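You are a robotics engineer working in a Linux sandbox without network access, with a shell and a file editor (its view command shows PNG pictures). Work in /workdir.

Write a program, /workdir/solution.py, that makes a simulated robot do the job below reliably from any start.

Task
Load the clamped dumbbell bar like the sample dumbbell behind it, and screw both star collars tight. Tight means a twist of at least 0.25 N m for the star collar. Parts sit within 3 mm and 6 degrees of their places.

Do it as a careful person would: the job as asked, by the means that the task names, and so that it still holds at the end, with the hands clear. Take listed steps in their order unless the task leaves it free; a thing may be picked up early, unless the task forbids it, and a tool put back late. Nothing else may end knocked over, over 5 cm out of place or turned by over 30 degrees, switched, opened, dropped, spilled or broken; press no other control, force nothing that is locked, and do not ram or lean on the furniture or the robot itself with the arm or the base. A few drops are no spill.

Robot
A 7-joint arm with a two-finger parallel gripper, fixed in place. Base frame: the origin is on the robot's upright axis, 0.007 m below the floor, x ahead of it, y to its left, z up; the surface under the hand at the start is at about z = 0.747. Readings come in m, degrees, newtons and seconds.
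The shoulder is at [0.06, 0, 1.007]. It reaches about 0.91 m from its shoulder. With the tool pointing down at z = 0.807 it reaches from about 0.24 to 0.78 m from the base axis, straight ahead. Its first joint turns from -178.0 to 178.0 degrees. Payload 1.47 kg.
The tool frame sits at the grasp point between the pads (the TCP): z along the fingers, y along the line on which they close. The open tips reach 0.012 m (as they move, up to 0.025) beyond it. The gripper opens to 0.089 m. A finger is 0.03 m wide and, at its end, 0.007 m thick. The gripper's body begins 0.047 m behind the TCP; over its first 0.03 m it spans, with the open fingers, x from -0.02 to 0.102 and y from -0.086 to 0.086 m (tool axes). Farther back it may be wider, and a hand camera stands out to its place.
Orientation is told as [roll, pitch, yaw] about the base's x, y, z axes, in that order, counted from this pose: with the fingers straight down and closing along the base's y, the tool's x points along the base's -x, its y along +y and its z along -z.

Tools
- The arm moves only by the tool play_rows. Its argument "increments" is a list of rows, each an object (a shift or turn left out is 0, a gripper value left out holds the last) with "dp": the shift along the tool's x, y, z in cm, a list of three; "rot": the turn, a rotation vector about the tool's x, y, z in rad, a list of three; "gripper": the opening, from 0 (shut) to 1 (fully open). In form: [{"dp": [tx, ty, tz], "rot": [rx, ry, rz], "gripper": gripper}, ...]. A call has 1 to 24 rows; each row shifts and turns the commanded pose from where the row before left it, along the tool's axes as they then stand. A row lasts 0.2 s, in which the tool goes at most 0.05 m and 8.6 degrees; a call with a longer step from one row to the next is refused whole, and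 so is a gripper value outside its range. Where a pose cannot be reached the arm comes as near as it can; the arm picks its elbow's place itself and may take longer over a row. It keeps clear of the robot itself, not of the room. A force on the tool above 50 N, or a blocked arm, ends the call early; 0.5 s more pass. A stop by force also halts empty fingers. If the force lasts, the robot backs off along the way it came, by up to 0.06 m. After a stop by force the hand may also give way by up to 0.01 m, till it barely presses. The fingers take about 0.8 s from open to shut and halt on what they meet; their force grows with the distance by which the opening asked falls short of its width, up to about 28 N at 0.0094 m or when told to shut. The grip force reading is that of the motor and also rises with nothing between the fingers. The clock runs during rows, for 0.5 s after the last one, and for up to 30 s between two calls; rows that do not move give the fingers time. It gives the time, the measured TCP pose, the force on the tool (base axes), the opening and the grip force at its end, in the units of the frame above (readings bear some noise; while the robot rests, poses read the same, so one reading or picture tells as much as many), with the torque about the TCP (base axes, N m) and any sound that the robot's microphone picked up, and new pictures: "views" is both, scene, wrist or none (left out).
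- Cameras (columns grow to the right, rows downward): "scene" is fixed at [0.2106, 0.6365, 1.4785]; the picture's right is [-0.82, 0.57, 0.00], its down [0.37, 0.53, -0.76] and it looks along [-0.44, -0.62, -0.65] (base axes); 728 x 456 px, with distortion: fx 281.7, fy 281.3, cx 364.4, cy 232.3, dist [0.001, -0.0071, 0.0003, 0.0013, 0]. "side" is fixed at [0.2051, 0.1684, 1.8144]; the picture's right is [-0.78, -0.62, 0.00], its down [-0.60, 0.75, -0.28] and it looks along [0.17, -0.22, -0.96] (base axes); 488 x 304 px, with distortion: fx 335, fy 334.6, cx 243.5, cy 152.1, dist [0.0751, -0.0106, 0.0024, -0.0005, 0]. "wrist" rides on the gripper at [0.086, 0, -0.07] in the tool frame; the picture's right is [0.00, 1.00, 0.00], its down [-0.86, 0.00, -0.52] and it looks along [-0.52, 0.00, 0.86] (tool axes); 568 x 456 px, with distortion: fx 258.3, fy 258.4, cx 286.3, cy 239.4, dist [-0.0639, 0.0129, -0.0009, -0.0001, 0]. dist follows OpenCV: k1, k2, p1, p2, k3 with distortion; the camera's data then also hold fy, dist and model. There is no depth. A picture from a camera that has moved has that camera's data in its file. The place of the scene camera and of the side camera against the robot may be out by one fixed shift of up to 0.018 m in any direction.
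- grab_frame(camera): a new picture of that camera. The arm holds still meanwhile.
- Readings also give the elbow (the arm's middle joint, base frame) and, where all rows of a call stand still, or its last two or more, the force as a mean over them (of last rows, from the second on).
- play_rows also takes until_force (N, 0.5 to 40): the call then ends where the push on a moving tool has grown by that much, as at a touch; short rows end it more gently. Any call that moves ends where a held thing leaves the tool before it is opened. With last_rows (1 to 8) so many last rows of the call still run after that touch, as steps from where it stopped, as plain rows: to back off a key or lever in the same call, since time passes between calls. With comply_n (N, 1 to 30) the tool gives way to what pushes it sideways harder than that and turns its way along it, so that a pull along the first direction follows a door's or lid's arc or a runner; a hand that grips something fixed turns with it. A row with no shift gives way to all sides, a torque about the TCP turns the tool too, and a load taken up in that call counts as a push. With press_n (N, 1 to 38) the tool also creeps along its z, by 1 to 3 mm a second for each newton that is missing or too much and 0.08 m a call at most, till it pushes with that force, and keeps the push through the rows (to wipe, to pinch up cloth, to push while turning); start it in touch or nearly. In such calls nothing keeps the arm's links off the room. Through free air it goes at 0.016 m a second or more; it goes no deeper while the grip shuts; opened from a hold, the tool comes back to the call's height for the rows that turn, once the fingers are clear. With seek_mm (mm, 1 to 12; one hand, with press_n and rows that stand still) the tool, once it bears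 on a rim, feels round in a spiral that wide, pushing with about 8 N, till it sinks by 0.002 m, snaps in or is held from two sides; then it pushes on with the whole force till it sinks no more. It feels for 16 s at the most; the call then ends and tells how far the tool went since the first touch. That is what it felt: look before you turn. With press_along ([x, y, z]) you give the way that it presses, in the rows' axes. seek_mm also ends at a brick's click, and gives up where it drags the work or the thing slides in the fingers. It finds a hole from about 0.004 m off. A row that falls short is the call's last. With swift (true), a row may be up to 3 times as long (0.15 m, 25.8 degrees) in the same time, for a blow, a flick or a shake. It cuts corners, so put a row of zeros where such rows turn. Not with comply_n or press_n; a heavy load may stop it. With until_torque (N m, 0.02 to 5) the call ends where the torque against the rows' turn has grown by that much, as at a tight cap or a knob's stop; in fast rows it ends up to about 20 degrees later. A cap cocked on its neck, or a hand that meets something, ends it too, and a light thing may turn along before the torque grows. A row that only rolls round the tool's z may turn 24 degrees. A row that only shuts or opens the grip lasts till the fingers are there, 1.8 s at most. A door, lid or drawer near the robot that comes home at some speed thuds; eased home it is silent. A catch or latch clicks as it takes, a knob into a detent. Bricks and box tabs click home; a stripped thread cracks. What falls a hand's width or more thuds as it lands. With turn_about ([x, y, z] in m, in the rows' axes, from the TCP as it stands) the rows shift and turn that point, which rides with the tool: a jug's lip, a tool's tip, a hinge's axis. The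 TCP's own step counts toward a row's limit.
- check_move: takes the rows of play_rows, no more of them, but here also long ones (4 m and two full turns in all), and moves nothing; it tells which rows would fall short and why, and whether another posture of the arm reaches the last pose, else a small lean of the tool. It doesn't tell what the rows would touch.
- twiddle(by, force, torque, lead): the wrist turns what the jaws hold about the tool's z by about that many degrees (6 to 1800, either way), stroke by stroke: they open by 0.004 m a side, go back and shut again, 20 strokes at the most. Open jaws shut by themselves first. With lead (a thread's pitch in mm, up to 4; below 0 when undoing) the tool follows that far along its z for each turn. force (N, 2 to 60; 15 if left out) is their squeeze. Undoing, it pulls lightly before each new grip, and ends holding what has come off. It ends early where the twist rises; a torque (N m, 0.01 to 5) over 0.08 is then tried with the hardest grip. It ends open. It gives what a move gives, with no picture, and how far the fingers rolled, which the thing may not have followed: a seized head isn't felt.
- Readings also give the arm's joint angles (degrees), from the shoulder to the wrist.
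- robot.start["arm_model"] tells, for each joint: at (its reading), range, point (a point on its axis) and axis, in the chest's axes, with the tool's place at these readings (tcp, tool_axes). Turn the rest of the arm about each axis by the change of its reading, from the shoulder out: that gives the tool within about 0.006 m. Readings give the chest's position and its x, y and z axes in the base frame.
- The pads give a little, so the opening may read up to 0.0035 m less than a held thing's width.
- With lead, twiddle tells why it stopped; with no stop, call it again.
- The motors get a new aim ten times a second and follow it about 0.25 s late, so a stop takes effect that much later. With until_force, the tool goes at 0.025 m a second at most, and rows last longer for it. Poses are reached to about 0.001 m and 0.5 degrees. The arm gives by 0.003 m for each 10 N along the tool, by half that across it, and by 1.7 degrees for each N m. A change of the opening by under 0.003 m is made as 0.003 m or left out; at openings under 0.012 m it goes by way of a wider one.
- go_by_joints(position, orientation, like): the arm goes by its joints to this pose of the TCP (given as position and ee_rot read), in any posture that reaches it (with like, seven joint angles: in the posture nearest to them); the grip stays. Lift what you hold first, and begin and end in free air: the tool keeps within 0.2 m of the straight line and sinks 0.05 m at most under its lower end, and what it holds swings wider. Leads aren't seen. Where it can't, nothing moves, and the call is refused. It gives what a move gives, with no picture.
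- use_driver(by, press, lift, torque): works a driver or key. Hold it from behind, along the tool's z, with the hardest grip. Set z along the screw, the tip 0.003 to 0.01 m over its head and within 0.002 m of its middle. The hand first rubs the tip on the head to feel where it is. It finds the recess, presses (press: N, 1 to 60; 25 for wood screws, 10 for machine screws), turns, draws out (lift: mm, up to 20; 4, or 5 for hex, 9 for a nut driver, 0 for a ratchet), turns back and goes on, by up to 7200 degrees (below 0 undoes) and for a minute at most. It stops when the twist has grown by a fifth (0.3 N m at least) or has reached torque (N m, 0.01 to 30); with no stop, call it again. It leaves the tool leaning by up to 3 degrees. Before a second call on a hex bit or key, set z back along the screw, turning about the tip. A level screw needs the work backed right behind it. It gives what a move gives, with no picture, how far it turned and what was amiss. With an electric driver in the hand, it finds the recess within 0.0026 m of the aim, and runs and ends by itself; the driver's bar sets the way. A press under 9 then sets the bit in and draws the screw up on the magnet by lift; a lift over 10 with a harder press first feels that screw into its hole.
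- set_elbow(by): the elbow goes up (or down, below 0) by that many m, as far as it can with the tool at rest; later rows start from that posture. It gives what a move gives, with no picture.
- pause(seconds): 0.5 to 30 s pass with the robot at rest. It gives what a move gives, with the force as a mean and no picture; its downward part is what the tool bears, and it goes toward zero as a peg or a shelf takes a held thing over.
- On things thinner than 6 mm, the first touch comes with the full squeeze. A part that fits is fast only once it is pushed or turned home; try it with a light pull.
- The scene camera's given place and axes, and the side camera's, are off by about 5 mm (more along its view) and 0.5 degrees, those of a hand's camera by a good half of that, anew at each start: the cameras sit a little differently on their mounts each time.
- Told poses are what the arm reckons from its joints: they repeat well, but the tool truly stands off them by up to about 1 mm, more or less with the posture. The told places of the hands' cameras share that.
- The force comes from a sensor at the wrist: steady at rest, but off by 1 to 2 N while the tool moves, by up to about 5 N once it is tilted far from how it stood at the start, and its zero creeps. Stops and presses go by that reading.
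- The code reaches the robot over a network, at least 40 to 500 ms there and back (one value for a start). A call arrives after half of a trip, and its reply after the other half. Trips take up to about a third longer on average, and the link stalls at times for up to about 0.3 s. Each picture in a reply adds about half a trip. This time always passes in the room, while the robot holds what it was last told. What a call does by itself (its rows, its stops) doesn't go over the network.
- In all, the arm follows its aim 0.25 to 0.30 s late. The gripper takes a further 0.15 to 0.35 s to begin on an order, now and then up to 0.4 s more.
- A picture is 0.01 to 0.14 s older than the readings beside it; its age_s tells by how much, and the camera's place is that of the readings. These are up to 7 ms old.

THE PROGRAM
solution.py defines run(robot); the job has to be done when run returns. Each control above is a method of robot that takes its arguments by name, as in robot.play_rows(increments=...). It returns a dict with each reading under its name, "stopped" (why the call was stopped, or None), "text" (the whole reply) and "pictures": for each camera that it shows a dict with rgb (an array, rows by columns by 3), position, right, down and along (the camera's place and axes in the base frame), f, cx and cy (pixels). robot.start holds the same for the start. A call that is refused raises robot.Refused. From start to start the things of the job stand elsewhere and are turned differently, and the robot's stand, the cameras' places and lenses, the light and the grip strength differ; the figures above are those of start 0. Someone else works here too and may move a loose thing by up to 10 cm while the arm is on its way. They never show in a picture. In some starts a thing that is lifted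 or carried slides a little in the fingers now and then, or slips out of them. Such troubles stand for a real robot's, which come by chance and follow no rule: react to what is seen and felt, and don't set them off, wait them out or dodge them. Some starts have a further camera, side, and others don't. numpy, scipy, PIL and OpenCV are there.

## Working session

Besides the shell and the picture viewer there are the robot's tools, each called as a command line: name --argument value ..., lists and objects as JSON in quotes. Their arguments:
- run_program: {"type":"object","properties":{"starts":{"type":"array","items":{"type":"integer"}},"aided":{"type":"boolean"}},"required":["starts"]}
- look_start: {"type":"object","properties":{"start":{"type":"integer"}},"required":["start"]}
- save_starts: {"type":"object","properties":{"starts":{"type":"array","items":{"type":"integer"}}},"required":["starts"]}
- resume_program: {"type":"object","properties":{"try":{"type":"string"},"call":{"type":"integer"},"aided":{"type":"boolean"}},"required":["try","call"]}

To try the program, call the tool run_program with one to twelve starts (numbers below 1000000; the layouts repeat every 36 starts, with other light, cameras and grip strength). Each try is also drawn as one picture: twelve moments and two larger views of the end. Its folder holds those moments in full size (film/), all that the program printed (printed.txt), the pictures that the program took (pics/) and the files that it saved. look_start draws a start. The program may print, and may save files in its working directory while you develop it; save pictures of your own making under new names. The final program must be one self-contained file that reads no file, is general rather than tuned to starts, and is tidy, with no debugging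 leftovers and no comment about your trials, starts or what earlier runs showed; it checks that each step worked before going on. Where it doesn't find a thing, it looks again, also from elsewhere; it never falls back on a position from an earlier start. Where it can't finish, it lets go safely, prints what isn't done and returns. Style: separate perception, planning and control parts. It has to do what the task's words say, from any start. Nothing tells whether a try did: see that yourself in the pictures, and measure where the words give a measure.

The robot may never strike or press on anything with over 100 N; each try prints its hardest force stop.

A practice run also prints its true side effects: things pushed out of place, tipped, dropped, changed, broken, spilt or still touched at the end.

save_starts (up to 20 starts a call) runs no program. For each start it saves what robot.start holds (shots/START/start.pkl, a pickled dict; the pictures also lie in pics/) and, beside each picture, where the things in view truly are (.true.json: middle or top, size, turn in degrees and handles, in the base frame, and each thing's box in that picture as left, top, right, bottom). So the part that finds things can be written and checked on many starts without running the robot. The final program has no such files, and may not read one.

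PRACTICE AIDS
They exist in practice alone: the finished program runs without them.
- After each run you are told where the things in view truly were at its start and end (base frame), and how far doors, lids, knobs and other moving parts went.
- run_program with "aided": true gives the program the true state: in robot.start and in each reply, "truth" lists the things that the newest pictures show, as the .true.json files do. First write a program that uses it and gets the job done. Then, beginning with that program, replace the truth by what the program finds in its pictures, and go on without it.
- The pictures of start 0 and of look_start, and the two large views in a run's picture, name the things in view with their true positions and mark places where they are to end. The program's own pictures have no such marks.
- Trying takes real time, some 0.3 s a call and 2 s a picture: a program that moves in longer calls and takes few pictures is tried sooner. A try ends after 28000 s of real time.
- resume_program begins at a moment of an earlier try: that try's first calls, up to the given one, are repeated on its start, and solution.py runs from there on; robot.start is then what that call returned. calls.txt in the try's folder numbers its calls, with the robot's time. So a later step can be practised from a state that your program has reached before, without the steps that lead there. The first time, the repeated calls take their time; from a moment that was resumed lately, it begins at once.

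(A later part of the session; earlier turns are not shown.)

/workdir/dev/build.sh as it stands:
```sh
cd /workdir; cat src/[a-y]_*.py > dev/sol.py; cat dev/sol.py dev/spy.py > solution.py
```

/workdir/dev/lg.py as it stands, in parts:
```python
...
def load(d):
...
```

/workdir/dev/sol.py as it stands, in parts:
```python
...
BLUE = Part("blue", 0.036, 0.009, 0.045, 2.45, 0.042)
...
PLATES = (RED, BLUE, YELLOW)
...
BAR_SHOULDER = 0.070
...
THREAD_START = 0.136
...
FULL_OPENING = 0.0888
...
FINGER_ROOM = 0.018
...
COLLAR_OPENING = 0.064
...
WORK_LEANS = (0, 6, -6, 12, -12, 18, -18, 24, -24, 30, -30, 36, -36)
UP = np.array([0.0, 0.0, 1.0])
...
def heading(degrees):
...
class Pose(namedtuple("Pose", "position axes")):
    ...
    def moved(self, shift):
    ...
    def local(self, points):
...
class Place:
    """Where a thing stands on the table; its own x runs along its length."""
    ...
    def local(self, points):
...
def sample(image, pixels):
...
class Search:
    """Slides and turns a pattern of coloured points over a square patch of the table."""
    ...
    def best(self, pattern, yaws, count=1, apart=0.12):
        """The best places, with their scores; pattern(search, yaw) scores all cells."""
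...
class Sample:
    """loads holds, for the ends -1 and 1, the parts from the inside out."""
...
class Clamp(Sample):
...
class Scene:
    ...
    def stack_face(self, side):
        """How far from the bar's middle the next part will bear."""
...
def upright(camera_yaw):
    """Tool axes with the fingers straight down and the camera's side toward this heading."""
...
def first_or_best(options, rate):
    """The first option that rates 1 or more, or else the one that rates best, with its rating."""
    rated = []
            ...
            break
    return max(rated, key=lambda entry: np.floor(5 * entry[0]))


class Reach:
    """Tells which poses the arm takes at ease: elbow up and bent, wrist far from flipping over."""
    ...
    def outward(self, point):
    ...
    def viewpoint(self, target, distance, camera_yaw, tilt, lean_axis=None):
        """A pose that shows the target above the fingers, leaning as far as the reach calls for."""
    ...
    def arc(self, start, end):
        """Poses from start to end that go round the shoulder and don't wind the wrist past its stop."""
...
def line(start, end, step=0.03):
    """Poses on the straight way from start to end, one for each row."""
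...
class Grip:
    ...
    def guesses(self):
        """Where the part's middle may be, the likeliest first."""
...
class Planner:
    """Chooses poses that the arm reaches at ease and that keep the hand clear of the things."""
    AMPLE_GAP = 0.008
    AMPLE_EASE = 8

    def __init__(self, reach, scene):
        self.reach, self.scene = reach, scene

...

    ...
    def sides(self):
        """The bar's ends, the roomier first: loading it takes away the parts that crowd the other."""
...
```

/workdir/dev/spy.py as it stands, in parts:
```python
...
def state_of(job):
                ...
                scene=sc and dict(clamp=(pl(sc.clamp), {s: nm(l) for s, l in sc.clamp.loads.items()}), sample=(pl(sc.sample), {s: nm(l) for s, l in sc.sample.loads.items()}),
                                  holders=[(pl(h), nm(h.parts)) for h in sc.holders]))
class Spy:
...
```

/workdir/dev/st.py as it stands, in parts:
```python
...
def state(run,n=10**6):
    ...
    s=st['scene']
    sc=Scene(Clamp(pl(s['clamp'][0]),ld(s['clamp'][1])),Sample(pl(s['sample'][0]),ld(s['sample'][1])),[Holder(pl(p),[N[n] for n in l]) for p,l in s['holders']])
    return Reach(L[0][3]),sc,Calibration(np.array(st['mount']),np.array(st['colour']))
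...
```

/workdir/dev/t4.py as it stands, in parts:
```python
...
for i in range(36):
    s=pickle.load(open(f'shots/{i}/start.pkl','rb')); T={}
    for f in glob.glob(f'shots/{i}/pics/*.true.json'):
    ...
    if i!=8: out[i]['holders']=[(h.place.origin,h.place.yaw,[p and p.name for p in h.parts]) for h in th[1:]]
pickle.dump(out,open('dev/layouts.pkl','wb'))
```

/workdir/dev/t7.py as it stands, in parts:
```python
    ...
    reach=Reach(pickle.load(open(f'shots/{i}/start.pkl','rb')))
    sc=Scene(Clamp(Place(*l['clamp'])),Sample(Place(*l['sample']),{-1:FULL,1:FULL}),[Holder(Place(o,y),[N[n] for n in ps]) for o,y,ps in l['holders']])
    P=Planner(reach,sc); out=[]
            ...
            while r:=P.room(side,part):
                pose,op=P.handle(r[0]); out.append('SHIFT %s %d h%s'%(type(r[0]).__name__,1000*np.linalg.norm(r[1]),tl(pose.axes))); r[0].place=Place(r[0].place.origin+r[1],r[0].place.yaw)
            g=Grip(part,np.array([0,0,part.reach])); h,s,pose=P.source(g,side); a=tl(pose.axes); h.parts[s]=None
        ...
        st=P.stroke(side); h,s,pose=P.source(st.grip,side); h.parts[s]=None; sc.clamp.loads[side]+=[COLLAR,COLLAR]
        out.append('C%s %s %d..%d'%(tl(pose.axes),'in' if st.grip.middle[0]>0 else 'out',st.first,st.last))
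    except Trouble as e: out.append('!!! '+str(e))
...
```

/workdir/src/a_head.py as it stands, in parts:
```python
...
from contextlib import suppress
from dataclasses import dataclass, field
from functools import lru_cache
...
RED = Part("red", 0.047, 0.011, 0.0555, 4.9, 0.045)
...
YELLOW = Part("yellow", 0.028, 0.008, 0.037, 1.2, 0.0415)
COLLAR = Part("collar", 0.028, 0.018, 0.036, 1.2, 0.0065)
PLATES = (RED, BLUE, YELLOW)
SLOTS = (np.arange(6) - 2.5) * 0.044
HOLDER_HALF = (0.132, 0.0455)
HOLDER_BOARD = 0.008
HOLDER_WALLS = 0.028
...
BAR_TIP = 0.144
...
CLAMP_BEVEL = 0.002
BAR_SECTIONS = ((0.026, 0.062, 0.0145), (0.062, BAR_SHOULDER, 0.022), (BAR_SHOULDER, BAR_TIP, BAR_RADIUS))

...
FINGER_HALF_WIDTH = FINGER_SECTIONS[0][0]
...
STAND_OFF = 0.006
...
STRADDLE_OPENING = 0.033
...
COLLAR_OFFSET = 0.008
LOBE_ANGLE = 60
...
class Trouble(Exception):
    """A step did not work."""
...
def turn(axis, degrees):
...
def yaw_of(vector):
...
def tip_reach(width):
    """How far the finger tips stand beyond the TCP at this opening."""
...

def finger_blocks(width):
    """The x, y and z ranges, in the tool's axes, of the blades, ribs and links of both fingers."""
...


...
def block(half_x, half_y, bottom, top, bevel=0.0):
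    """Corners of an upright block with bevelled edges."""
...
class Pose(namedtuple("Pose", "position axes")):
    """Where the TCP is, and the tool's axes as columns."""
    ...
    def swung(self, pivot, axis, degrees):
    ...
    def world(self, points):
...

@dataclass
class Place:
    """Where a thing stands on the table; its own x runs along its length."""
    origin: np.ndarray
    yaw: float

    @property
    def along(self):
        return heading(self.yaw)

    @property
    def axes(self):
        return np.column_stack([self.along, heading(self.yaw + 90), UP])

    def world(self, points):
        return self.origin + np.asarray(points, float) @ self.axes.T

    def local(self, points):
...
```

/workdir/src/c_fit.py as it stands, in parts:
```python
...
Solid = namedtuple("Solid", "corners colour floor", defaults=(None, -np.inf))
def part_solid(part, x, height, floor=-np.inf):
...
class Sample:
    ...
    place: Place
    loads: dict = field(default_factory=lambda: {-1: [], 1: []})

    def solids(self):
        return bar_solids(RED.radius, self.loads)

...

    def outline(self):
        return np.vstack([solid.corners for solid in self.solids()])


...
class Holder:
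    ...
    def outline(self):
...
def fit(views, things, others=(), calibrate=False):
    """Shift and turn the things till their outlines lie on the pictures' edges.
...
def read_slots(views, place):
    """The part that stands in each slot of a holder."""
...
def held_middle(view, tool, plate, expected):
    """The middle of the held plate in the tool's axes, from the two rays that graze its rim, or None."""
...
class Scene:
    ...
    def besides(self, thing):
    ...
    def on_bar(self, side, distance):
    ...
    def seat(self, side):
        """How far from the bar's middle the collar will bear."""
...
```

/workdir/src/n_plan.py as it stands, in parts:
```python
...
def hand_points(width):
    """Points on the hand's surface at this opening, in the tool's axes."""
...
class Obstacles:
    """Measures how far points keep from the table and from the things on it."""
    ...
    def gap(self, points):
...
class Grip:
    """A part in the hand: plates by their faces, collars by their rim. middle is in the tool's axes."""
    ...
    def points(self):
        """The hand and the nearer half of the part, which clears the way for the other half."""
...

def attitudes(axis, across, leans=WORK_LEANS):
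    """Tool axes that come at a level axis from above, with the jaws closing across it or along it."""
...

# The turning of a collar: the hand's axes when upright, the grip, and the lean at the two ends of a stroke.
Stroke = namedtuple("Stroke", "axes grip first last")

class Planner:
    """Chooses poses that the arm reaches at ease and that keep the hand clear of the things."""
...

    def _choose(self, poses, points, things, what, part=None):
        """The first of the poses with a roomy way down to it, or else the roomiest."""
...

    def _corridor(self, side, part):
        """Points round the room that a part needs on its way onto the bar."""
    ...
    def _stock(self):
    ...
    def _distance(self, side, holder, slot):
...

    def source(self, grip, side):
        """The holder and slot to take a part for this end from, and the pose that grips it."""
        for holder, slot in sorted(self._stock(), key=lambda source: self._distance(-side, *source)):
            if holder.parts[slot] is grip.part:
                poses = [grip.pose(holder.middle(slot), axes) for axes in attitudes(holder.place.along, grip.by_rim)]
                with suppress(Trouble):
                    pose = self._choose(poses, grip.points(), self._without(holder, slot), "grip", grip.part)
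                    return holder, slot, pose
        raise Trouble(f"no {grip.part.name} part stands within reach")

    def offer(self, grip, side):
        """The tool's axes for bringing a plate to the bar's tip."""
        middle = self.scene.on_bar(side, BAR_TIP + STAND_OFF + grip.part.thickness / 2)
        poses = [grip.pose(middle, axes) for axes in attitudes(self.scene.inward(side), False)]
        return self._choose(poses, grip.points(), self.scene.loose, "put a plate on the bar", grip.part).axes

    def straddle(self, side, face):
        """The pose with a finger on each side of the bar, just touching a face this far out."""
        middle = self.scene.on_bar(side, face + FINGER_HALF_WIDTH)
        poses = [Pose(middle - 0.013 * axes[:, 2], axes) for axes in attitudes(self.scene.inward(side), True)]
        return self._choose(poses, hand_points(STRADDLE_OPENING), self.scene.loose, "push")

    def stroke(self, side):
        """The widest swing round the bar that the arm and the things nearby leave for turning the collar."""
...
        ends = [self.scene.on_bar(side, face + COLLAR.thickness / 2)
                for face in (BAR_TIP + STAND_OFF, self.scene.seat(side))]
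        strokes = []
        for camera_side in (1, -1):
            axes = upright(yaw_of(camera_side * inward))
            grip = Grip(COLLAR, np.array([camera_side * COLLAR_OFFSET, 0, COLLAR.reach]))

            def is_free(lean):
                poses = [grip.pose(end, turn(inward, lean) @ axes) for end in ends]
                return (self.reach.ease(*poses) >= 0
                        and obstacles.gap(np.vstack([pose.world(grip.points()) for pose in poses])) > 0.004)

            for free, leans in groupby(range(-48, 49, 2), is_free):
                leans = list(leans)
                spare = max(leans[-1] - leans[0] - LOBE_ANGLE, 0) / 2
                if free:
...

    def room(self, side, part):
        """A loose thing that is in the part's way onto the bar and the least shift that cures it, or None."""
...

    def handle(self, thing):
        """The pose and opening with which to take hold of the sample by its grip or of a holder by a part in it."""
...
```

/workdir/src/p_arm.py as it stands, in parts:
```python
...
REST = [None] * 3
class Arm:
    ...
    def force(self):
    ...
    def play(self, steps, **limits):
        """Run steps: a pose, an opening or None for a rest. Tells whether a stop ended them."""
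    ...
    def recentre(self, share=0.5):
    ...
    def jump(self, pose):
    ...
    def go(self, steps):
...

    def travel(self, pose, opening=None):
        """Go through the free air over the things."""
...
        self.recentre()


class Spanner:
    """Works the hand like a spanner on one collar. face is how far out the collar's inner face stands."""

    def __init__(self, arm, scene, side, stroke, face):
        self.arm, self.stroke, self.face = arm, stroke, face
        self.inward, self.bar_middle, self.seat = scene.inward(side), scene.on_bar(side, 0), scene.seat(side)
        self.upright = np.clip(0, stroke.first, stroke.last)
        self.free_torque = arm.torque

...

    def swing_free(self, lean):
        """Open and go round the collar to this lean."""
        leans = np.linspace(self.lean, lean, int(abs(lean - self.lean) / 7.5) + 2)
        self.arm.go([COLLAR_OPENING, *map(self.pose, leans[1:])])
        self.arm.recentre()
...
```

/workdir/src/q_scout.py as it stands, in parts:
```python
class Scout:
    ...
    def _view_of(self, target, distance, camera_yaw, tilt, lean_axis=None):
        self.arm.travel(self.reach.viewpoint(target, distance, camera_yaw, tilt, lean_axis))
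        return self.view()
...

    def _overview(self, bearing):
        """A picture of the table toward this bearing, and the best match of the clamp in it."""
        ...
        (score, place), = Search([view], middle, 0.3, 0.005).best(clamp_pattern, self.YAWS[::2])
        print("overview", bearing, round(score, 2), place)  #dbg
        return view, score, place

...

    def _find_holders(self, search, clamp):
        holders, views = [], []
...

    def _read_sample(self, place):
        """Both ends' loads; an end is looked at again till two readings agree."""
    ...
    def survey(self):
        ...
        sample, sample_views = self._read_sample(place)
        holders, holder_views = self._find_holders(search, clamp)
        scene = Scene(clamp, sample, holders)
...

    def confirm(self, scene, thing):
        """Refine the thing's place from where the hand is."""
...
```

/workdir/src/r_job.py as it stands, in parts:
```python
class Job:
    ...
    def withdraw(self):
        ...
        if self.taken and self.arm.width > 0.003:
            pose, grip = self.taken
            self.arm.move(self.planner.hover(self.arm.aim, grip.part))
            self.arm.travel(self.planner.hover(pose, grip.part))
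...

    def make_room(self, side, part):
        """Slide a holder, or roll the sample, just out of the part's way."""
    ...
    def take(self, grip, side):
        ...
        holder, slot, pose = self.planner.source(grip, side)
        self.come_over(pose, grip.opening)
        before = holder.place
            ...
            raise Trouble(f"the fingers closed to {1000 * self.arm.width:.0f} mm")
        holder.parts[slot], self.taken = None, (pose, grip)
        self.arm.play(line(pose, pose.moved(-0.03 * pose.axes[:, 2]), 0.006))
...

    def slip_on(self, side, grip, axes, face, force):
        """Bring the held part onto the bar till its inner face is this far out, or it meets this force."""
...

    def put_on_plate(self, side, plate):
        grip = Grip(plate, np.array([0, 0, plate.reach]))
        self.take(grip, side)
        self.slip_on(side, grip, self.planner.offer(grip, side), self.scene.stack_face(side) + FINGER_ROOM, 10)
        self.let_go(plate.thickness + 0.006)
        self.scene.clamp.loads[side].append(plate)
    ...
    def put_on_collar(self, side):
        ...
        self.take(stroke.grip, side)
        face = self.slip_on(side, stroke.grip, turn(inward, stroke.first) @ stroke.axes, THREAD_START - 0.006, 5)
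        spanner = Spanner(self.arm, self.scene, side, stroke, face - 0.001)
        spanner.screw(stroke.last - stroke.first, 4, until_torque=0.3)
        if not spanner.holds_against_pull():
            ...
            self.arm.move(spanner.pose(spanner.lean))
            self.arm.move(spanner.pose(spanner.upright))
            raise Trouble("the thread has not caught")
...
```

View /workdir/tmp/a.png

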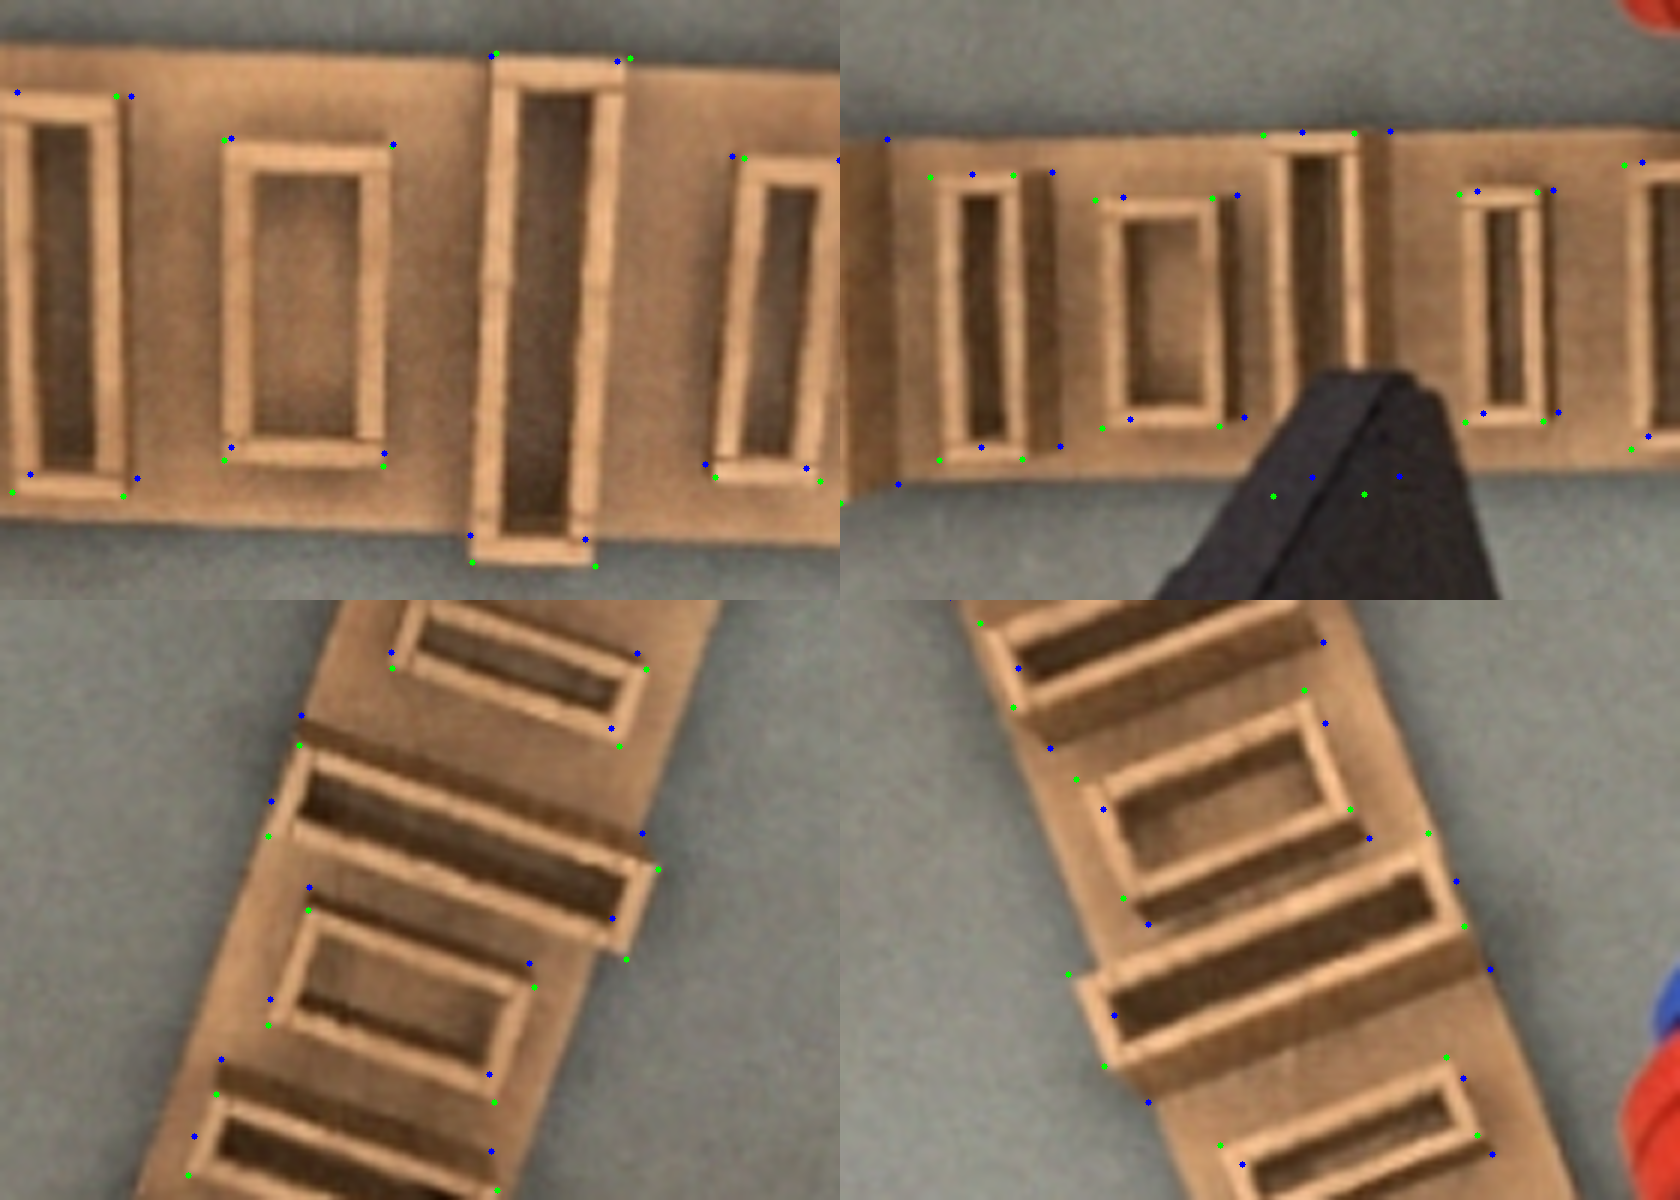

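```bash
cd /workdir && python - <<'E'
s=open('src/c_fit.py').read()
a=s.index('@dataclass\nclass Holder'); b=s.index('    def outline(self):\n        parts')
s=s[:a]+'''@dataclass
class Holder:
    """For each slot, parts holds the part in it or None, and frames the part that its frame is made for."""
    place: Place
    parts: list = field(default_factory=list)
    frames: list = field(default_factory=list)

    def solids(self):
        return [Solid(block(*HOLDER_HALF, 0.002, HOLDER_BOARD), "wood"),
                *(part_solid(part, x, part.stand, HOLDER_WALLS) for x, part in zip(SLOTS, self.parts) if part)]

    def trim(self):
        """Solids that the hand must avoid but that show no clear outline."""
        return [Solid(block(part.thickness / 2 + 0.006, frame_length(part) / 2, 0, HOLDER_BOARD + 0.38 * part.radius)
                      + (x, 0, 0)) for x, part in zip(SLOTS, self.frames) if part]

'''+s[b:]
open('src/c_fit.py','w').write(s)
s=open('src/a_head.py').read()
s=s.replace('''def finger_blocks(''','''def frame_length(part):
    return 1.6 * part.radius + 0.012


def finger_blocks(''').replace("1.2, 0.0065)","1.2, 0.0075)")
s=s.replace("BAR_SECTIONS = ((0.026, 0.062, 0.0145)","GRIP_RADIUS = 0.0145\nBAR_SECTIONS = ((0.026, 0.062, GRIP_RADIUS)")
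open('src/a_head.py','w').write(s)

s=open('src/n_plan.py').read()
a=s.index('# The turning of a collar'); b=s.index('class Planner')
s=s[:a]+'''# The turning of a collar: the hand's axes when upright, the grip, the leans at the two ends of a stroke,
# and the lean at which the hand comes and goes.
Stroke = namedtuple("Stroke", "axes grip first last rest")


'''+s[b:]
a=s.index('    def _choose('); b=s.index('    def _corridor(')
s=s[:a]+'''    def _rate(self, poses, points, things, part=None):
        """The first of the poses with a roomy way down to it, or else the roomiest; below 0 it is barred."""
        obstacles = Obstacles(things)

        def rate(pose):
            hover = self.hover(pose, part)
            ease = self.reach.ease(pose, hover) / self.AMPLE_EASE
            if ease < 0:
                return ease
            way = np.vstack([step.world(points) for step in line(hover, pose, 0.012)])
            return min(ease, obstacles.gap(way) / self.AMPLE_GAP)

        return first_or_best(poses, rate)

    def _choose(self, what, *choice):
        rating, pose = self._rate(*choice)
        if rating < 0:
            raise Trouble(f"there is no room to {what}")
        return pose

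'''+s[b:]
a=s.index('    def source('); b=s.index('    def room(')
s=s[:a]+'''    def source(self, grip, side):
        """The holder and slot to take a part for this end from, and the pose that grips it."""
        options = []
        for holder, slot in sorted(self._stock(), key=lambda source: self._distance(-side, *source)):
            if holder.parts[slot] is grip.part:
                poses = [grip.pose(holder.middle(slot), axes) for axes in attitudes(holder.place.along, grip.by_rim)]
                things = [*self.scene.besides(holder), replace(holder, parts=without(holder.parts, slot))]
                options.append((*self._rate(poses, grip.points(), things, grip.part), holder, slot))
                if options[-1][0] > 0.35:
                    break
        rating, pose, holder, slot = max(options, key=lambda option: option[0], default=[-1] * 4)
        if rating < 0:
            raise Trouble(f"no {grip.part.name} part stands within reach")
        return holder, slot, pose

    def offer(self, grip, side):
        """The tool's axes for bringing a plate to the bar's tip."""
        middle = self.scene.on_bar(side, BAR_TIP + STAND_OFF + grip.part.thickness / 2)
        poses = [grip.pose(middle, axes) for axes in attitudes(self.scene.inward(side), False)]
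        return self._choose("put a plate on the bar", poses, grip.points(), self.scene.loose, grip.part).axes

    def straddle(self, side, face):
        """The pose with a finger on each side of the bar, just touching a face this far out."""
        middle = self.scene.on_bar(side, face + FINGER_HALF_WIDTH)
        poses = [Pose(middle - 0.013 * axes[:, 2], axes) for axes in attitudes(self.scene.inward(side), True)]
        return self._choose("push along the bar", poses, hand_points(STRADDLE_OPENING), self.scene.loose)

    def stroke(self, side):
        """The widest swing round the bar that the arm and the things nearby leave for turning the collar."""
        obstacles, inward = Obstacles(self.scene.loose), self.scene.inward(side)
        ends = [self.scene.on_bar(side, face + COLLAR.thickness / 2)
                for face in (BAR_TIP + STAND_OFF, self.scene.seat(side))]
        strokes = []
        for camera_side in (1, -1):
            axes = upright(yaw_of(camera_side * inward))
            grip = Grip(COLLAR, np.array([camera_side * COLLAR_OFFSET, 0, COLLAR.reach]))

            def poses(lean):
                return [grip.pose(end, turn(inward, lean) @ axes) for end in ends]

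            def is_free(lean):
                return (self.reach.ease(*poses(lean)) >= 0
                        and obstacles.gap(np.vstack([pose.world(grip.points()) for pose in poses(lean)])) > 0.004)

            def headroom(lean):
                return self.reach.ease(*(self.hover(pose, COLLAR) for pose in poses(lean))) / self.AMPLE_EASE

            for free, leans in groupby(range(-48, 49, 2), is_free):
                leans = list(leans)
                if free and leans[-1] - leans[0] >= 10:
                    spare = max(leans[-1] - leans[0] - LOBE_ANGLE, 0) / 2
                    rest = first_or_best(sorted(leans, key=abs), headroom)[1]
                    strokes.append(Stroke(axes, grip, leans[0] + spare, leans[-1] - spare, rest))
        if not strokes:
            raise Trouble("there is no room to turn the collar")
        return max(strokes, key=lambda stroke: stroke.last - stroke.first)

'''+s[b:]
a=s.index('    def handle(')
s=s[:a]+'''    def behind_sample(self, shift):
        """The pose with the shut fingers' edges just behind the sample's grip."""
        place = self.scene.sample.place
        middle, aside = place.world((0, 0, RED.radius)), GRIP_RADIUS + STAND_OFF + FINGER_HALF_WIDTH
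        poses = [Pose(middle - axes @ (np.sign(axes[:, 0] @ shift) * aside, 0, 0.010), axes)
                 for axes in attitudes(place.along, False)]
        return self._choose("roll the sample", poses, hand_points(0.0), self.scene.things)

    def frame_hold(self, holder):
        """The pose and opening with which to take a holder by a slot's frame near its middle."""
        for slot in np.argsort(np.abs(SLOTS)):
            if holder.frames[slot] in (COLLAR, YELLOW):
                length = frame_length(holder.frames[slot])
                tips, opening = holder.place.world((SLOTS[slot], 0, HOLDER_BOARD + 0.0045)), length + 0.009
                poses = [Pose(tips - tip_reach(length) * axes[:, 2], axes).swung(tips, axes[:, 1], nod)
                         for nod in (0, 6, 12) for axes in attitudes(holder.place.along, True, (0, 3, -3))]
                things = [*self.scene.besides(holder), replace(holder, frames=without(holder.frames, slot))]
                with suppress(Trouble):
                    return self._choose("grip", poses, hand_points(opening), things), opening
        raise Trouble("there is no room to move a holder")
'''
s=s.replace('''def attitudes(''','''def without(parts, slot):
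    return [None if index == slot else part for index, part in enumerate(parts)]


def attitudes(''')
open('src/n_plan.py','w').write(s)
s=open('src/a_head.py').read()
s=s.replace("import dataclass, field","import dataclass, field, replace")
open('src/a_head.py','w').write(s)

s=open('dev/t7.py').read()
s=s.replace("[N[n] for n in ps])","[N[n] for n in ps],[N[n] for n in ps])").replace("pose,op=P.handle(r[0]);","pose=P.behind_sample(r[1]) if r[0] is sc.sample else P.frame_hold(r[0])[0];")
s=s.replace("%d..%d'%","%d..%d@%d'%").replace("st.first,st.last)","st.first,st.last,st.rest)")
open('dev/t7.py','w').write(s)
E
sh dev/build.sh; (python dev/t7.py "range(0,18)" > tmp/o1 &  python dev/t7.py "range(18,36)" > tmp/o2; wait); cat tmp/o1 tmp/o2 | sed 's/ r0 / /g; s/ r0 / /g; s/ b0 / /g; s/ b0 / /g; s/ y0\/0\/0//g'
```

```text
0 | C0(0.6) in -43..17@0 | C0(0.6) in -17..43@0 3s
1 | C0(0.6) in -20..26@0 | b6 C0(0.6) in -39..21@0 3s
2 | C0(0.6) in -24..30@0 | C0(0.6) in -24..30@0 3s
3 | r6 C0(0.6) in -28..10@0 | y0/12/12 C0(0.6) out 4..44@8 3s
4 | C0(0.6) out -16..40@0 | C0(0.6) in -22..32@0 3s
5 | C0(0.6) in -26..20@0 | C0(0.6) in -18..28@0 3s
6 | !!! there is no room to roll the sample 0s
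7 | C0(0.6) in -24..26@0 | C0(0.6) in -18..32@0 3s
8 | C0(0.6) in -37..23@0 | C0(0.6) in -18..14@0 3s
9 | C0(0.6) in -16..32@0 | C0(0.6) in -24..24@0 3s
10 | SHIFT Holder 10 h7(0.2) C0(0.6) in -20..16@0 | b12 y0/6/6 C0(0.6) out -2..42@2 4s
11 | y12(0.4)/0/0 C0(0.6) in -36..24@0 | C0(0.6) in -23..37@0 3s
12 | b6 C0(0.6) in -22..22@0 | SHIFT Sample 8 h0 b6 C0(0.6) in -24..24@0 3s
13 | C0(0.6) in -22..30@0 | C0(0.6) in -24..28@0 3s
14 | C0(0.6) in -24..26@0 | C0(0.6) in -18..30@0 3s
15 | C0(0.6) in -40..20@0 | C0(0.6) in -18..42@0 3s
16 | C0(0.6) in -18..10@0 | C0(0.6) in -24..26@0 3s
17 | SHIFT Holder 20 h7(0.2) b6 C0(0.6) in -14..30@0 | SHIFT Holder 24 h0(0.8) b18(0.7) C0(0.6) in -26..20@0 4s
18 | C0(0.6) in -32..26@0 | C0(0.6) in -22..36@0 3s
19 | b0(0.4) C0(0.6) in -20..40@0 | C0(0.6) out -23..37@0 3s
20 | b12(0.8) C0(0.6) in -19..41@0 | b6 C12(0.0) in -34..26@0 4s
21 | y12(0.4)/0/0 C0(0.6) in -10..30@0 | C0(0.6) in -28..12@0 3s
22 | r12 C0(0.6) in -24..20@0 | C0(0.6) out -8..40@0 3s
23 | C0(0.6) in -20..40@0 | C0(0.6) in -36..24@0 3s
24 | y12(0.4)/0/0 C0(0.6) in -14..30@0 | C0(0.6) in -22..28@0 3s
25 | C0(0.6) out -12..42@0 | C0(0.6) in -22..32@0 3s
26 | C0(0.6) in -20..22@0 | C0(0.6) in -26..24@0 3s
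27 | y12(0.4)/0/0 C0(0.6) in -14..28@0 | C0(0.6) in -30..12@0 3s
28 | r12 b6 C0(0.6) in -26..16@0 | y0/12/6 C0(0.6) out 4..44@8 3s
29 | C0(0.6) in -26..24@0 | b6 C0(0.6) in -24..26@0 3s
30 | b18(0.5) C0(0.6) out -14..38@0 | r6 C0(0.6) in -24..26@0 3s
31 | C0(0.6) in -21..39@0 | b6 C0(0.2) out -23..37@0 3s
32 | C6(0.1) in -24..24@0 | C0(0.6) in -18..30@0 3s
33 | C0(0.6) in -20..28@0 | C0(0.6) in -26..24@0 3s
34 | C0(0.6) in -24..24@0 | C0(0.6) in -20..28@0 3s
35 | C0(0.6) in -22..36@0 | C0(0.6) in -28..28@0 3s
```

```bash
cd /workdir && sed -i 's/Holder(pl(p),\[N\[n\] for n in l\]) for p,l in/Holder(pl(p),[N[n] for n in l],[N[n] for n in (f[0] if f else l)]) for p,l,*f in/' dev/st.py dev/resume.py && sed -i 's/(pl(h), nm(h.parts))/(pl(h), nm(h.parts), nm(h.frames))/' dev/spy.py && python - <<'E'
import sys; sys.path.insert(0,'dev')
from st import *
reach,sc,cal=state('runs/012_start42'); P=Planner(reach,sc); th=sc.sample
shift=P.room(-1,RED)[1]; aside=GRIP_RADIUS + STAND_OFF + FINGER_HALF_WIDTH
for off in (0,-0.01,-0.02):
  m=th.place.world((off,0,RED.radius))
  for lean in (-24,-18,-12,-6,0):
    for ax in attitudes(th.place.along,False,(lean,)):
        if ax[:,0]@shift<0: continue
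        o=[]
        for nod in (-30,-20,-10,0,10,20,30):
            p=Pose(m-ax@(aside,0,0.01),ax).swung(m,ax[:,0],nod); h=P.hover(p); W=np.vstack([s.world(hand_points(0.0)) for s in line(h,p,0.012)])
            o.append('%3d %3d %3.0f %3.0f'%(reach.ease(p.moved(shift*1.3)),reach.ease(h),1000*Obstacles([sc.clamp]).gap(W),1000*Obstacles([th]).gap(W)))
        print(off,lean,' | '.join(o))
E
```

```text
0 -24 -90 -90 -15  -4 | -90   0 -17   2 |   6  32 -14  11 |  21  29 -15  13 |  14  16 -14  11 |   8  10 -16   2 |  11  14 -14  -4
0 -18 -90 -90  -4  -4 | -90 -90  -8   2 | -90  16 -10  11 |  10  36  -9  15 |  22  27 -11  11 |  19  21 -10   2 |  19  23 -11  -4
0 -12 -90 -90   4  -4 | -90 -90   1   2 | -90 -90  -1  11 | -90  19  -3  15 |   9  34  -3  11 |  18  33 -11   2 |  22  33 -11  -4
0 -6 -90 -90  16  -4 | -90 -90  11   2 | -90 -90   8  11 | -90 -90   7  15 | -90  16   1  11 |   3  29  -8   2 |  11  37  -9  -4
0 0 -90 -90  20  -4 | -90 -90  20   2 | -90 -90  19  11 | -90 -90  15  15 | -90 -90  11  11 | -90   6  -1   2 | -90  21 -11  -4
-0.01 -24 -90 -90 -15  -2 | -90   7 -15   8 |  10  34 -14  11 |  24  28 -15  11 |  13  15 -15   3 |   8  10 -15  -5 |  11  15 -11  -5
-0.01 -18 -90 -90  -8  -2 | -90 -90 -10   9 | -15  19 -10  11 |  14  38  -9  11 |  24  27 -11   3 |  18  21 -12  -5 |  19  24 -11  -5
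-0.01 -12 -90 -90   1  -2 | -90 -90  -1   9 | -90 -90  -3  11 |  -7  21  -3  11 |  12  36  -2   3 |  20  33 -11  -5 |  23  33 -12  -5
-0.01 -6 -90 -90  12  -2 | -90 -90   9   8 | -90 -90   6  11 | -90 -90   6  11 | -90  18   3   3 |   6  30  -7  -5 |  13  38 -11  -5
-0.01 0 -90 -90  20  -2 | -90 -90  20   8 | -90 -90  18  11 | -90 -90  15  11 | -90 -90  13   3 | -90   9  -1  -5 |  -6  22 -10  -5
-0.02 -24 -90 -90 -15  -1 | -90  12 -15   6 |  14  37 -16   6 |  23  27 -15   6 |  12  15 -16   0 |   8  10 -13  -5 |  11  16 -12  -5
-0.02 -18 -90 -90  -9  -1 | -90 -90  -9   6 |   0  22 -10   6 |  17  37  -8   6 |  23  26  -9   0 |  18  21 -11  -5 |  19  24 -11  -5
-0.02 -12 -90 -90  -1  -1 | -90 -90  -3   6 | -90  -6  -5   6 |   0  24  -4   6 |  15  38  -2   0 |  23  33 -10  -5 |  25  33 -11  -5
-0.02 -6 -90 -90   9  -1 | -90 -90   7   6 | -90 -90   5   6 | -90  -5   6   6 |  -7  20   3   0 |   9  32  -7  -5 |  15  38 -10  -5
-0.02 0 -90 -90  20  -1 | -90 -90  17   6 | -90 -90  16   6 | -90 -90  15   6 | -90 -90   9   0 | -90  11  -1  -5 |   0  23 -10  -5
```

```bash
cd /workdir && python - <<'E'
s=open('src/n_plan.py').read()
a=s.index('    def source('); b=s.index('    def offer(')
s=s[:a]+'''    def source(self, grip, side):
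        """Where to take a part for this end from: by choice from near the other end."""
        sources = []
        for holder, slot in sorted(self._stock(), key=lambda at: self._distance(-side, *at)):
            if holder.parts[slot] is grip.part and all(source.rating < self.CRAMPED for source in sources):
                poses = [grip.pose(holder.middle(slot), axes) for axes in attitudes(holder.place.along, grip.by_rim)]
                things = [*self.scene.besides(holder), replace(holder, parts=without(holder.parts, slot))]
                sources.append(Source(holder, slot, *self._rate(poses, grip.points(), things, grip.part)))
        if not sources:
            raise Trouble(f"no {grip.part.name} part is left in the holders")
        return max(sources, key=lambda source: source.rating)

'''+s[b:]
a=s.index('    def room('); b=s.index('    def frame_hold(')
s=s[:a]+'''    def _least_shift(self, thing, cures):
        others, outline = Obstacles(self.scene.besides(thing)), thing.place.world(thing.outline())
        spacing = min(others.gap(outline), 0.003)
        swings = (-90, 90) if thing is self.scene.sample else range(0, 360, 15)
        ways = sorted((heading(thing.place.yaw + swing) for swing in swings),
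                      key=self.reach.outward(thing.place.origin).dot)
        for distance, way in product(np.arange(0.006, 0.1, 0.002), ways):
            if cures(distance * way) and others.gap(outline + distance * way) >= spacing:
                return thing, distance * way
        raise Trouble("there is no room round the bar")

    def hindrance(self, grip, side, source):
        """A loose thing that has to give way before the part can go onto the bar, and its shift; or None."""
        corridor = self._corridor(side, grip.part)
        for thing in self.scene.loose:
            own, margin = Obstacles([thing]), 0.004 if thing is self.scene.sample else 0.008
            if own.gap(corridor) < 0.0025:
                return self._least_shift(thing, lambda shift: own.gap(corridor - shift) > margin)
        if source.rating >= self.CRAMPED:
            return None
        holder, others = source.holder, Obstacles(self.scene.besides(source.holder))
        poses = [grip.pose(holder.middle(source.slot), axes) for axes in attitudes(holder.place.along, grip.by_rim, [0])]
        ways = [self._way(pose, grip.points(), grip.part) for pose in poses]
        return self._least_shift(holder, lambda shift: any(
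            others.gap(way + shift) > 0.006 and self.reach.ease(self.hover(pose.moved(shift), grip.part)) > 4
            for pose, way in zip(poses, ways)))

    def on_sample(self, shift):
        """The pose with the shut fingers' lowest edge on top of the sample's largest plate."""
        place, poses = self.scene.sample.place, []
        for axes, side in product(attitudes(place.along, False, WORK_LEANS[5:]), (-1, 1)):
            top = place.world((side * (BAR_SHOULDER + 0.007), 0, 2 * RED.radius + STAND_OFF)) - shift / 2
            poses.append(Pose(top - axes @ (-np.sign(axes[2, 0]) * FINGER_HALF_WIDTH, 0, tip_reach(0)), axes))
        return self._choose("roll the sample", [pose for pose in poses if self.reach.ease(pose.moved(2 * shift)) > 4],
                            hand_points(0.0), self.scene.things)

'''+s[b:]
s=s.replace('''            hover = self.hover(pose, part)
            ease = self.reach.ease(pose, hover) / self.AMPLE_EASE
            if ease < 0:
                return ease
            way = np.vstack([step.world(points) for step in line(hover, pose, 0.012)])
            return min(ease, obstacles.gap(way) / self.AMPLE_GAP)
''','''            ease = self.reach.ease(pose, self.hover(pose, part)) / self.AMPLE_EASE
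            return ease if ease < 0 else min(ease, obstacles.gap(self._way(pose, points, part)) / self.AMPLE_GAP)
''').replace('''    def _rate(''','''    def _way(self, pose, points, part):
        return np.vstack([step.world(points) for step in line(self.hover(pose, part), pose, 0.012)])

    def _rate(''').replace("    AMPLE_EASE = 8\n","    AMPLE_EASE = 8\n    CRAMPED = 0.3\n")
s=s.replace('''Stroke = namedtuple("Stroke", "axes grip first last rest")
''','''Stroke = namedtuple("Stroke", "axes grip first last rest")
Source = namedtuple("Source", "holder slot rating pose")
''')
s=s.replace("for nod in (0, 6, 12) for axes in attitudes(holder.place.along, True, (0, 3, -3))","for nod in (0, 5, 10) for axes in attitudes(holder.place.along, True, (0,))").replace("HOLDER_BOARD + 0.0045","HOLDER_BOARD + 0.005")
open('src/n_plan.py','w').write(s)
s=open('src/m_plan.py').read()
s=s.replace("np.floor(5 * entry[0]))","np.floor(5 * entry[0]), default=(-1, None))")
open('src/m_plan.py','w').write(s)
E
cat > dev/t7.py <<'E'
import sys,pickle,time; sys.path.insert(0,'dev')
import sol; from sol import *
L=pickle.load(open('dev/layouts.pkl','rb')); N={p.name:p for p in (*PLATES,COLLAR)}; N[None]=None
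FULL=[RED,RED,BLUE,BLUE,YELLOW,COLLAR]
if len(sys.argv)>2: FULL=[{p.name[0]:p for p in (*PLATES,COLLAR)}[c] for c in sys.argv[2]]
last=[0]; fb=sol.first_or_best
def spy(o,r):
    x=fb(o,r); last[0]=x[0]; return x
sol.first_or_best=spy
def tl(ax,r=None):
    r=last[0] if r is None else r
    return '%d'%round(np.degrees(np.arccos(min(1,-ax[2,2]))))+('(%.1f)'%r if r<0.5 else '')
for i in eval(sys.argv[1]):
    l=L[i]; t0=time.time()
    reach=Reach(pickle.load(open(f'shots/{i}/start.pkl','rb')))
    sc=Scene(Clamp(Place(*l['clamp'])),Sample(Place(*l['sample']),{-1:FULL,1:FULL}),[Holder(Place(o,y),[N[n] for n in ps],[N[n] for n in ps]) for o,y,ps in l['holders']])
    P=Planner(reach,sc); out=[]
    try:
      for side in P.sides():
        out.append('|')
        for part in FULL:
            if part is COLLAR: st=P.stroke(side); g=st.grip
            else: g=Grip(part,np.array([0,0,part.reach]))
            for k in range(4):
                src=P.source(g,side); r=P.hindrance(g,side,src)
                if not r: break
                pose=P.on_sample(r[1]) if r[0] is sc.sample else P.frame_hold(r[0])[0]; out.append('SHIFT %s%d %d h%s'%(type(r[0]).__name__,[t is r[0] for t in sc.loose].index(True),1000*np.linalg.norm(r[1]),tl(pose.axes))); r[0].place=Place(r[0].place.origin+r[1],r[0].place.yaw)
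            a=tl(src.pose.axes,src.rating); src.holder.parts[src.slot]=None
            if part is COLLAR:
                out.append('C%s %s %d..%d@%d'%(a,'in' if g.middle[0]>0 else 'out',st.first,st.last,st.rest)); sc.clamp.loads[side]+=[COLLAR,COLLAR]; continue
            b=tl(P.offer(g,side)); sc.clamp.loads[side].append(part); c=tl(P.straddle(side,sc.stack_face(side)+0.026).axes)
            if (a,b,c)!=('0','0','0'): out.append(f'{part.name[0]}{a}'+(f'/{b}/{c}' if b+c!='00' else ''))
    except Trouble as e: out.append('!!! '+str(e))
    print(i,' '.join(out),'%.0fs'%(time.time()-t0),flush=True)
E
sh dev/build.sh; (python dev/t7.py "range(0,18)" > tmp/o1 &  python dev/t7.py "range(18,36)" > tmp/o2; wait); cat tmp/o1 tmp/o2 | grep -E 'SHIFT|!!!|\('
```

```text
6 | SHIFT Sample0 18 h24 r6/6/0 r24/6/0 b0/6/0 b18/6/0 y0/6/0 SHIFT Holder2 22 h5 C0 in -30..4@0 | r0/6/0 r0/6/0 b0/6/6 b0/6/6 y0/6/6 C0 in -2..32@2 10s
10 | SHIFT Holder2 10 h10(0.3) C0 in -20..16@0 | r0/6/0 r0/6/0 b12/6/0 b0/6/6 y0/6/6 C0 out -2..42@2 3s
11 | y12(0.4) C0 in -36..24@0 | C0 in -23..37@0 3s
12 | b6 C0 in -22..22@0 | SHIFT Sample0 8 h18 b6 C0 in -24..24@0 3s
17 | SHIFT Holder1 20 h10(0.3) b6 C0 in -14..30@0 | SHIFT Holder2 24 h0 b18 C0 in -26..20@0 4s
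19 | b0(0.4) C0 in -20..40@0 | C0 out -23..37@0 3s
20 | b12 C0 in -19..41@0 | b6 SHIFT Holder1 14 h0 C0 in -34..26@0 6s
21 | y12(0.4) C0 in -10..30@0 | C0 in -28..12@0 3s
24 | y12(0.4) C0 in -14..30@0 | C0 in -22..28@0 3s
27 | y12(0.4) C0 in -14..28@0 | C0 in -30..12@0 3s
31 | C0 in -21..39@0 | b6 SHIFT Holder1 6 h0(0.1) C0 out -23..37@0 4s
32 | SHIFT Holder1 10 h0 C0 in -24..24@0 | C0 in -18..30@0 5s
```

```bash
cd /workdir && python - <<'E'
s=open('src/p_arm.py').read()
a=s.index('    def travel(self'); b=s.index('class Spanner')
s=s[:a]+'''    def travel(self, pose, opening=None):
        """Go through the free air over the things, and straighten the arm's swivel where it has wandered."""
        self.go([opening] + self.reach.arc(self.aim, pose))
        if abs(self.reading["joint angles"][2]) > 12:
            with suppress(self.robot.Refused):
                self.jump(pose)
        self.recentre()


'''+s[b:]
s=s.replace("        self.upright = np.clip(0, stroke.first, stroke.last)\n","")
s=s.replace('''    def swing_free(self, lean):
        """Open and go round the collar to this lean."""
        leans = np.linspace(self.lean, lean, int(abs(lean - self.lean) / 7.5) + 2)
        self.arm.go([COLLAR_OPENING, *map(self.pose, leans[1:])])''','''    def swing(self, lean, opening=COLLAR_OPENING):
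        """Set the opening and go round the bar's axis to this lean."""
        leans = np.linspace(self.lean, lean, int(abs(lean - self.lean) / 7.5) + 2)
        self.arm.go([opening, *map(self.pose, leans[1:])])''').replace("swing_free","swing")
open('src/p_arm.py','w').write(s)

s=open('src/r_job.py').read()
a=s.index('    def make_room('); b=s.index('        self.come_over(pose, grip.opening)')
s=s[:a]+'''    def roll_sample(self, sample, shift):
        pose = self.planner.on_sample(shift)
        self.come_over(pose, 0.0)
        self.come_down(pose)
        self.arm.feel(pose.moved(-3 * STAND_OFF * UP), 4, 0.001)
        self.arm.play([self.arm.aim.moved(-0.002 * UP), None])
        print("  on sample", self.arm.force, self.arm.pose.position - pose.position)  #dbg
        self.arm.feel(self.arm.aim.moved(2 * shift), 20, 0.002)
        self.arm.play(REST)
        print("  rolled", self.arm.force, self.arm.pose.position - pose.position)  #dbg
        self.arm.play(line(self.arm.aim, self.arm.aim.moved(0.01 * UP), 0.002))
        self.let_go(0.0)

    def slide_holder(self, holder, shift):
        pose, opening = self.planner.frame_hold(holder)
        self.come_over(pose, opening)
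        self.come_down(pose)
        self.arm.play([None, 0.0])
        for _ in range(2):
            lag = (pose.position + shift - self.arm.pose.position) * (1, 1, 0)
            if self.arm.feel(self.arm.aim.moved(lag), 28, 0.002):
                raise Trouble("a holder does not slide")
            print("  slid w=%.1f" % (1000 * self.arm.width), self.arm.force, self.arm.pose.position - pose.position)  #dbg
        self.arm.play([pose.moved(shift), None])
        self.let_go(opening)

    def make_room(self, grip, side):
        """Move what is in the part's way, as little as will do. Returns where to take the part from."""
        for _ in range(self.TRIES):
            source = self.planner.source(grip, side)
            hindrance = self.planner.hindrance(grip, side, source)
            if not hindrance:
                return source
            thing, shift = hindrance
            print("  room", type(thing).__name__, shift)  #dbg
            self.scout.visit(self.scene, thing)
            (self.roll_sample if thing is self.scene.sample else self.slide_holder)(thing, shift)
            self.scout.find_again(self.scene, thing)
        raise Trouble("things stay in the way")

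    def take(self, grip, side):
        holder, slot, _, pose = self.make_room(grip, side)
'''+s[b:]
a=s.index('    def slip_on('); b=s.index('    def put_on_plate(')
s=s[:a]+'''    def on_bar(self, side, grip, axes, face):
        """The pose that holds the part on the bar's axis with its inner face this far out."""
        return grip.pose(self.scene.on_bar(side, face + grip.part.thickness / 2), axes)

    def bring_to_tip(self, side, grip, axes):
        pose = self.on_bar(side, grip, axes, BAR_TIP + STAND_OFF)
        self.arm.travel(self.planner.hover(pose, grip.part))
        self.come_down(pose)
        self.arm.play(REST)
        self.arm.recentre(1)

    def slip_on(self, side, grip, face, force):
        """Go onto the bar till the part's inner face is this far out or meets this force. Tells how far out it is."""
        axes = self.arm.aim.axes
        for grip.middle in grip.guesses():
            ready = self.on_bar(side, grip, axes, BAR_TIP + 0.004)
            self.arm.play([ready, None])
            self.arm.feel(self.on_bar(side, grip, axes, face), force, 0.003)
            reached = self.along_bar(side, self.arm.pose.world(grip.middle)) - grip.part.thickness / 2
            print("  reached %.1f of %.1f" % (1000 * reached, 1000 * face), np.round(self.arm.force @ self.scene.clamp.place.axes, 1))  #dbg
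            if reached < BAR_TIP - 0.005:
                return reached
            self.arm.play([ready, None])
        raise Trouble("the part does not go onto the bar")

'''+s[b:]
s=s.replace('''        self.slip_on(side, grip, self.planner.offer(grip, side), self.scene.stack_face(side) + FINGER_ROOM, 10)
''','''        self.bring_to_tip(side, grip, self.planner.offer(grip, side))
        seen = held_middle(self.scout.view(), self.arm.pose, plate, grip.middle)
        print("  held", None if seen is None else np.round(1000 * (seen - grip.middle), 1))  #dbg
        if seen is not None and np.linalg.norm(seen - grip.middle) > 0.0015:
            grip.middle = seen
        self.slip_on(side, grip, self.scene.stack_face(side) + FINGER_ROOM, 10)
''')
s=s.replace('''        face = self.slip_on(side, stroke.grip, turn(inward, stroke.first) @ stroke.axes, THREAD_START - 0.006, 5)
        spanner = Spanner(self.arm, self.scene, side, stroke, face - 0.001)
''','''        self.bring_to_tip(side, stroke.grip, turn(inward, stroke.rest) @ stroke.axes)
        spanner = Spanner(self.arm, self.scene, side, stroke, BAR_TIP + STAND_OFF)
        spanner.swing(stroke.first, None)
        spanner.face = self.slip_on(side, stroke.grip, THREAD_START - 0.006, 5) - 0.001
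''').replace("self.arm.move(spanner.pose(spanner.upright))","spanner.swing(stroke.rest, None)").replace("spanner.upright","stroke.rest").replace("swing_free","swing")
open('src/r_job.py','w').write(s)

s=open('src/q_scout.py').read()
a=s.index('    def _find_holders('); b=s.index('    def _read_sample(')
s=s[:a]+'''    def _read_holder(self, place):
        view, holder = self._view_over(place, 0.29), Holder(place)
        for _ in range(2):
            holder.parts = read_slots([view], holder.place)
            fit([view], [holder])
        holder.frames = list(holder.parts)
        print("holder", [p and p.name for p in holder.parts])  #dbg
        return holder, view

'''+s[b:]
s=s.replace('''    def _overview(''','''    def _view_over(self, place, distance):
        return self._view_across(place, (0, 0, 0.02), distance, 15)

    def _overview(''')
a=s.index('        holders, holder_views = self._find_holders'); b=s.index('    def confirm(')
s=s[:a]+'''        holders, holder_views = zip(*(self._read_holder(place) for _, place in search.best(holder_pattern, self.YAWS, 2)))
        scene = Scene(clamp, sample, list(holders))
        shares = fit([*views, *sample_views, *holder_views], scene.things, calibrate=True)
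        print("survey", np.round(shares, 2))  #dbg
        if min(shares) < 0.75:
            raise Trouble("the holders and the sample can't be made out")
        return scene

    def find_again(self, scene, thing):
        """Search round a loose thing's last place, from one side after another."""
        last, views = thing.place, []
        for distance, swing in ((0.33, 0), (0.38, 50), (0.38, -50)):
            views.append(self._view_over(Place(last.origin, last.yaw + swing), distance))
            found = Search(views, last.origin, 0.13, 0.004).best(thing.pattern, last.yaw + np.arange(-60, 61, 3), 3, 0.02)
            for place in [last] + [place for _, place in found]:
                thing.place = place
                share, = fit(views, [thing], scene.besides(thing))
                print("  again", type(thing).__name__, "%.2f" % share, np.round(1000 * last.local(thing.place.origin), 1), round(thing.place.yaw - last.yaw, 1))  #dbg
                if share > 0.75:
                    return
        thing.place = last
        raise Trouble("a thing is not to be found again")

    def visit(self, scene, thing):
        self.find_again(scene, thing)

    def survey_again(self, scene):
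        for thing in scene.loose:
            self.find_again(scene, thing)

'''+s[b:]
s=s.replace("self.arm.travel(self.reach.viewpoint(target, distance, camera_yaw, tilt, lean_axis))","self.arm.travel(self.reach.viewpoint(target, distance, camera_yaw, tilt, lean_axis), FULL_OPENING)")
s=s.replace('        print("overview", bearing, round(score, 2), place)  #dbg\n','        print("overview %d %.2f" % (bearing, score))  #dbg\n')
open('src/q_scout.py','w').write(s)
s=open('src/c_fit.py').read()
s=s.replace('''    loads: dict = field(default_factory=lambda: {-1: [], 1: []})
''','''    loads: dict = field(default_factory=lambda: {-1: [], 1: []})
    pattern = staticmethod(sample_pattern)
''').replace('''    frames: list = field(default_factory=list)
''','''    frames: list = field(default_factory=list)
    pattern = staticmethod(holder_pattern)
''')
open('src/c_fit.py','w').write(s)
s=open('src/r_job.py').read()
s=s.replace('''            pose, grip = self.taken
''','''            holder, slot, pose, grip = self.taken
            holder.parts[slot] = grip.part
''').replace("None, (pose, grip)","None, (holder, slot, pose, grip)")
open('src/r_job.py','w').write(s)
E
sh dev/build.sh; python -c "import solution"; rm -rf __pycache__
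```

```text
(no output)
```

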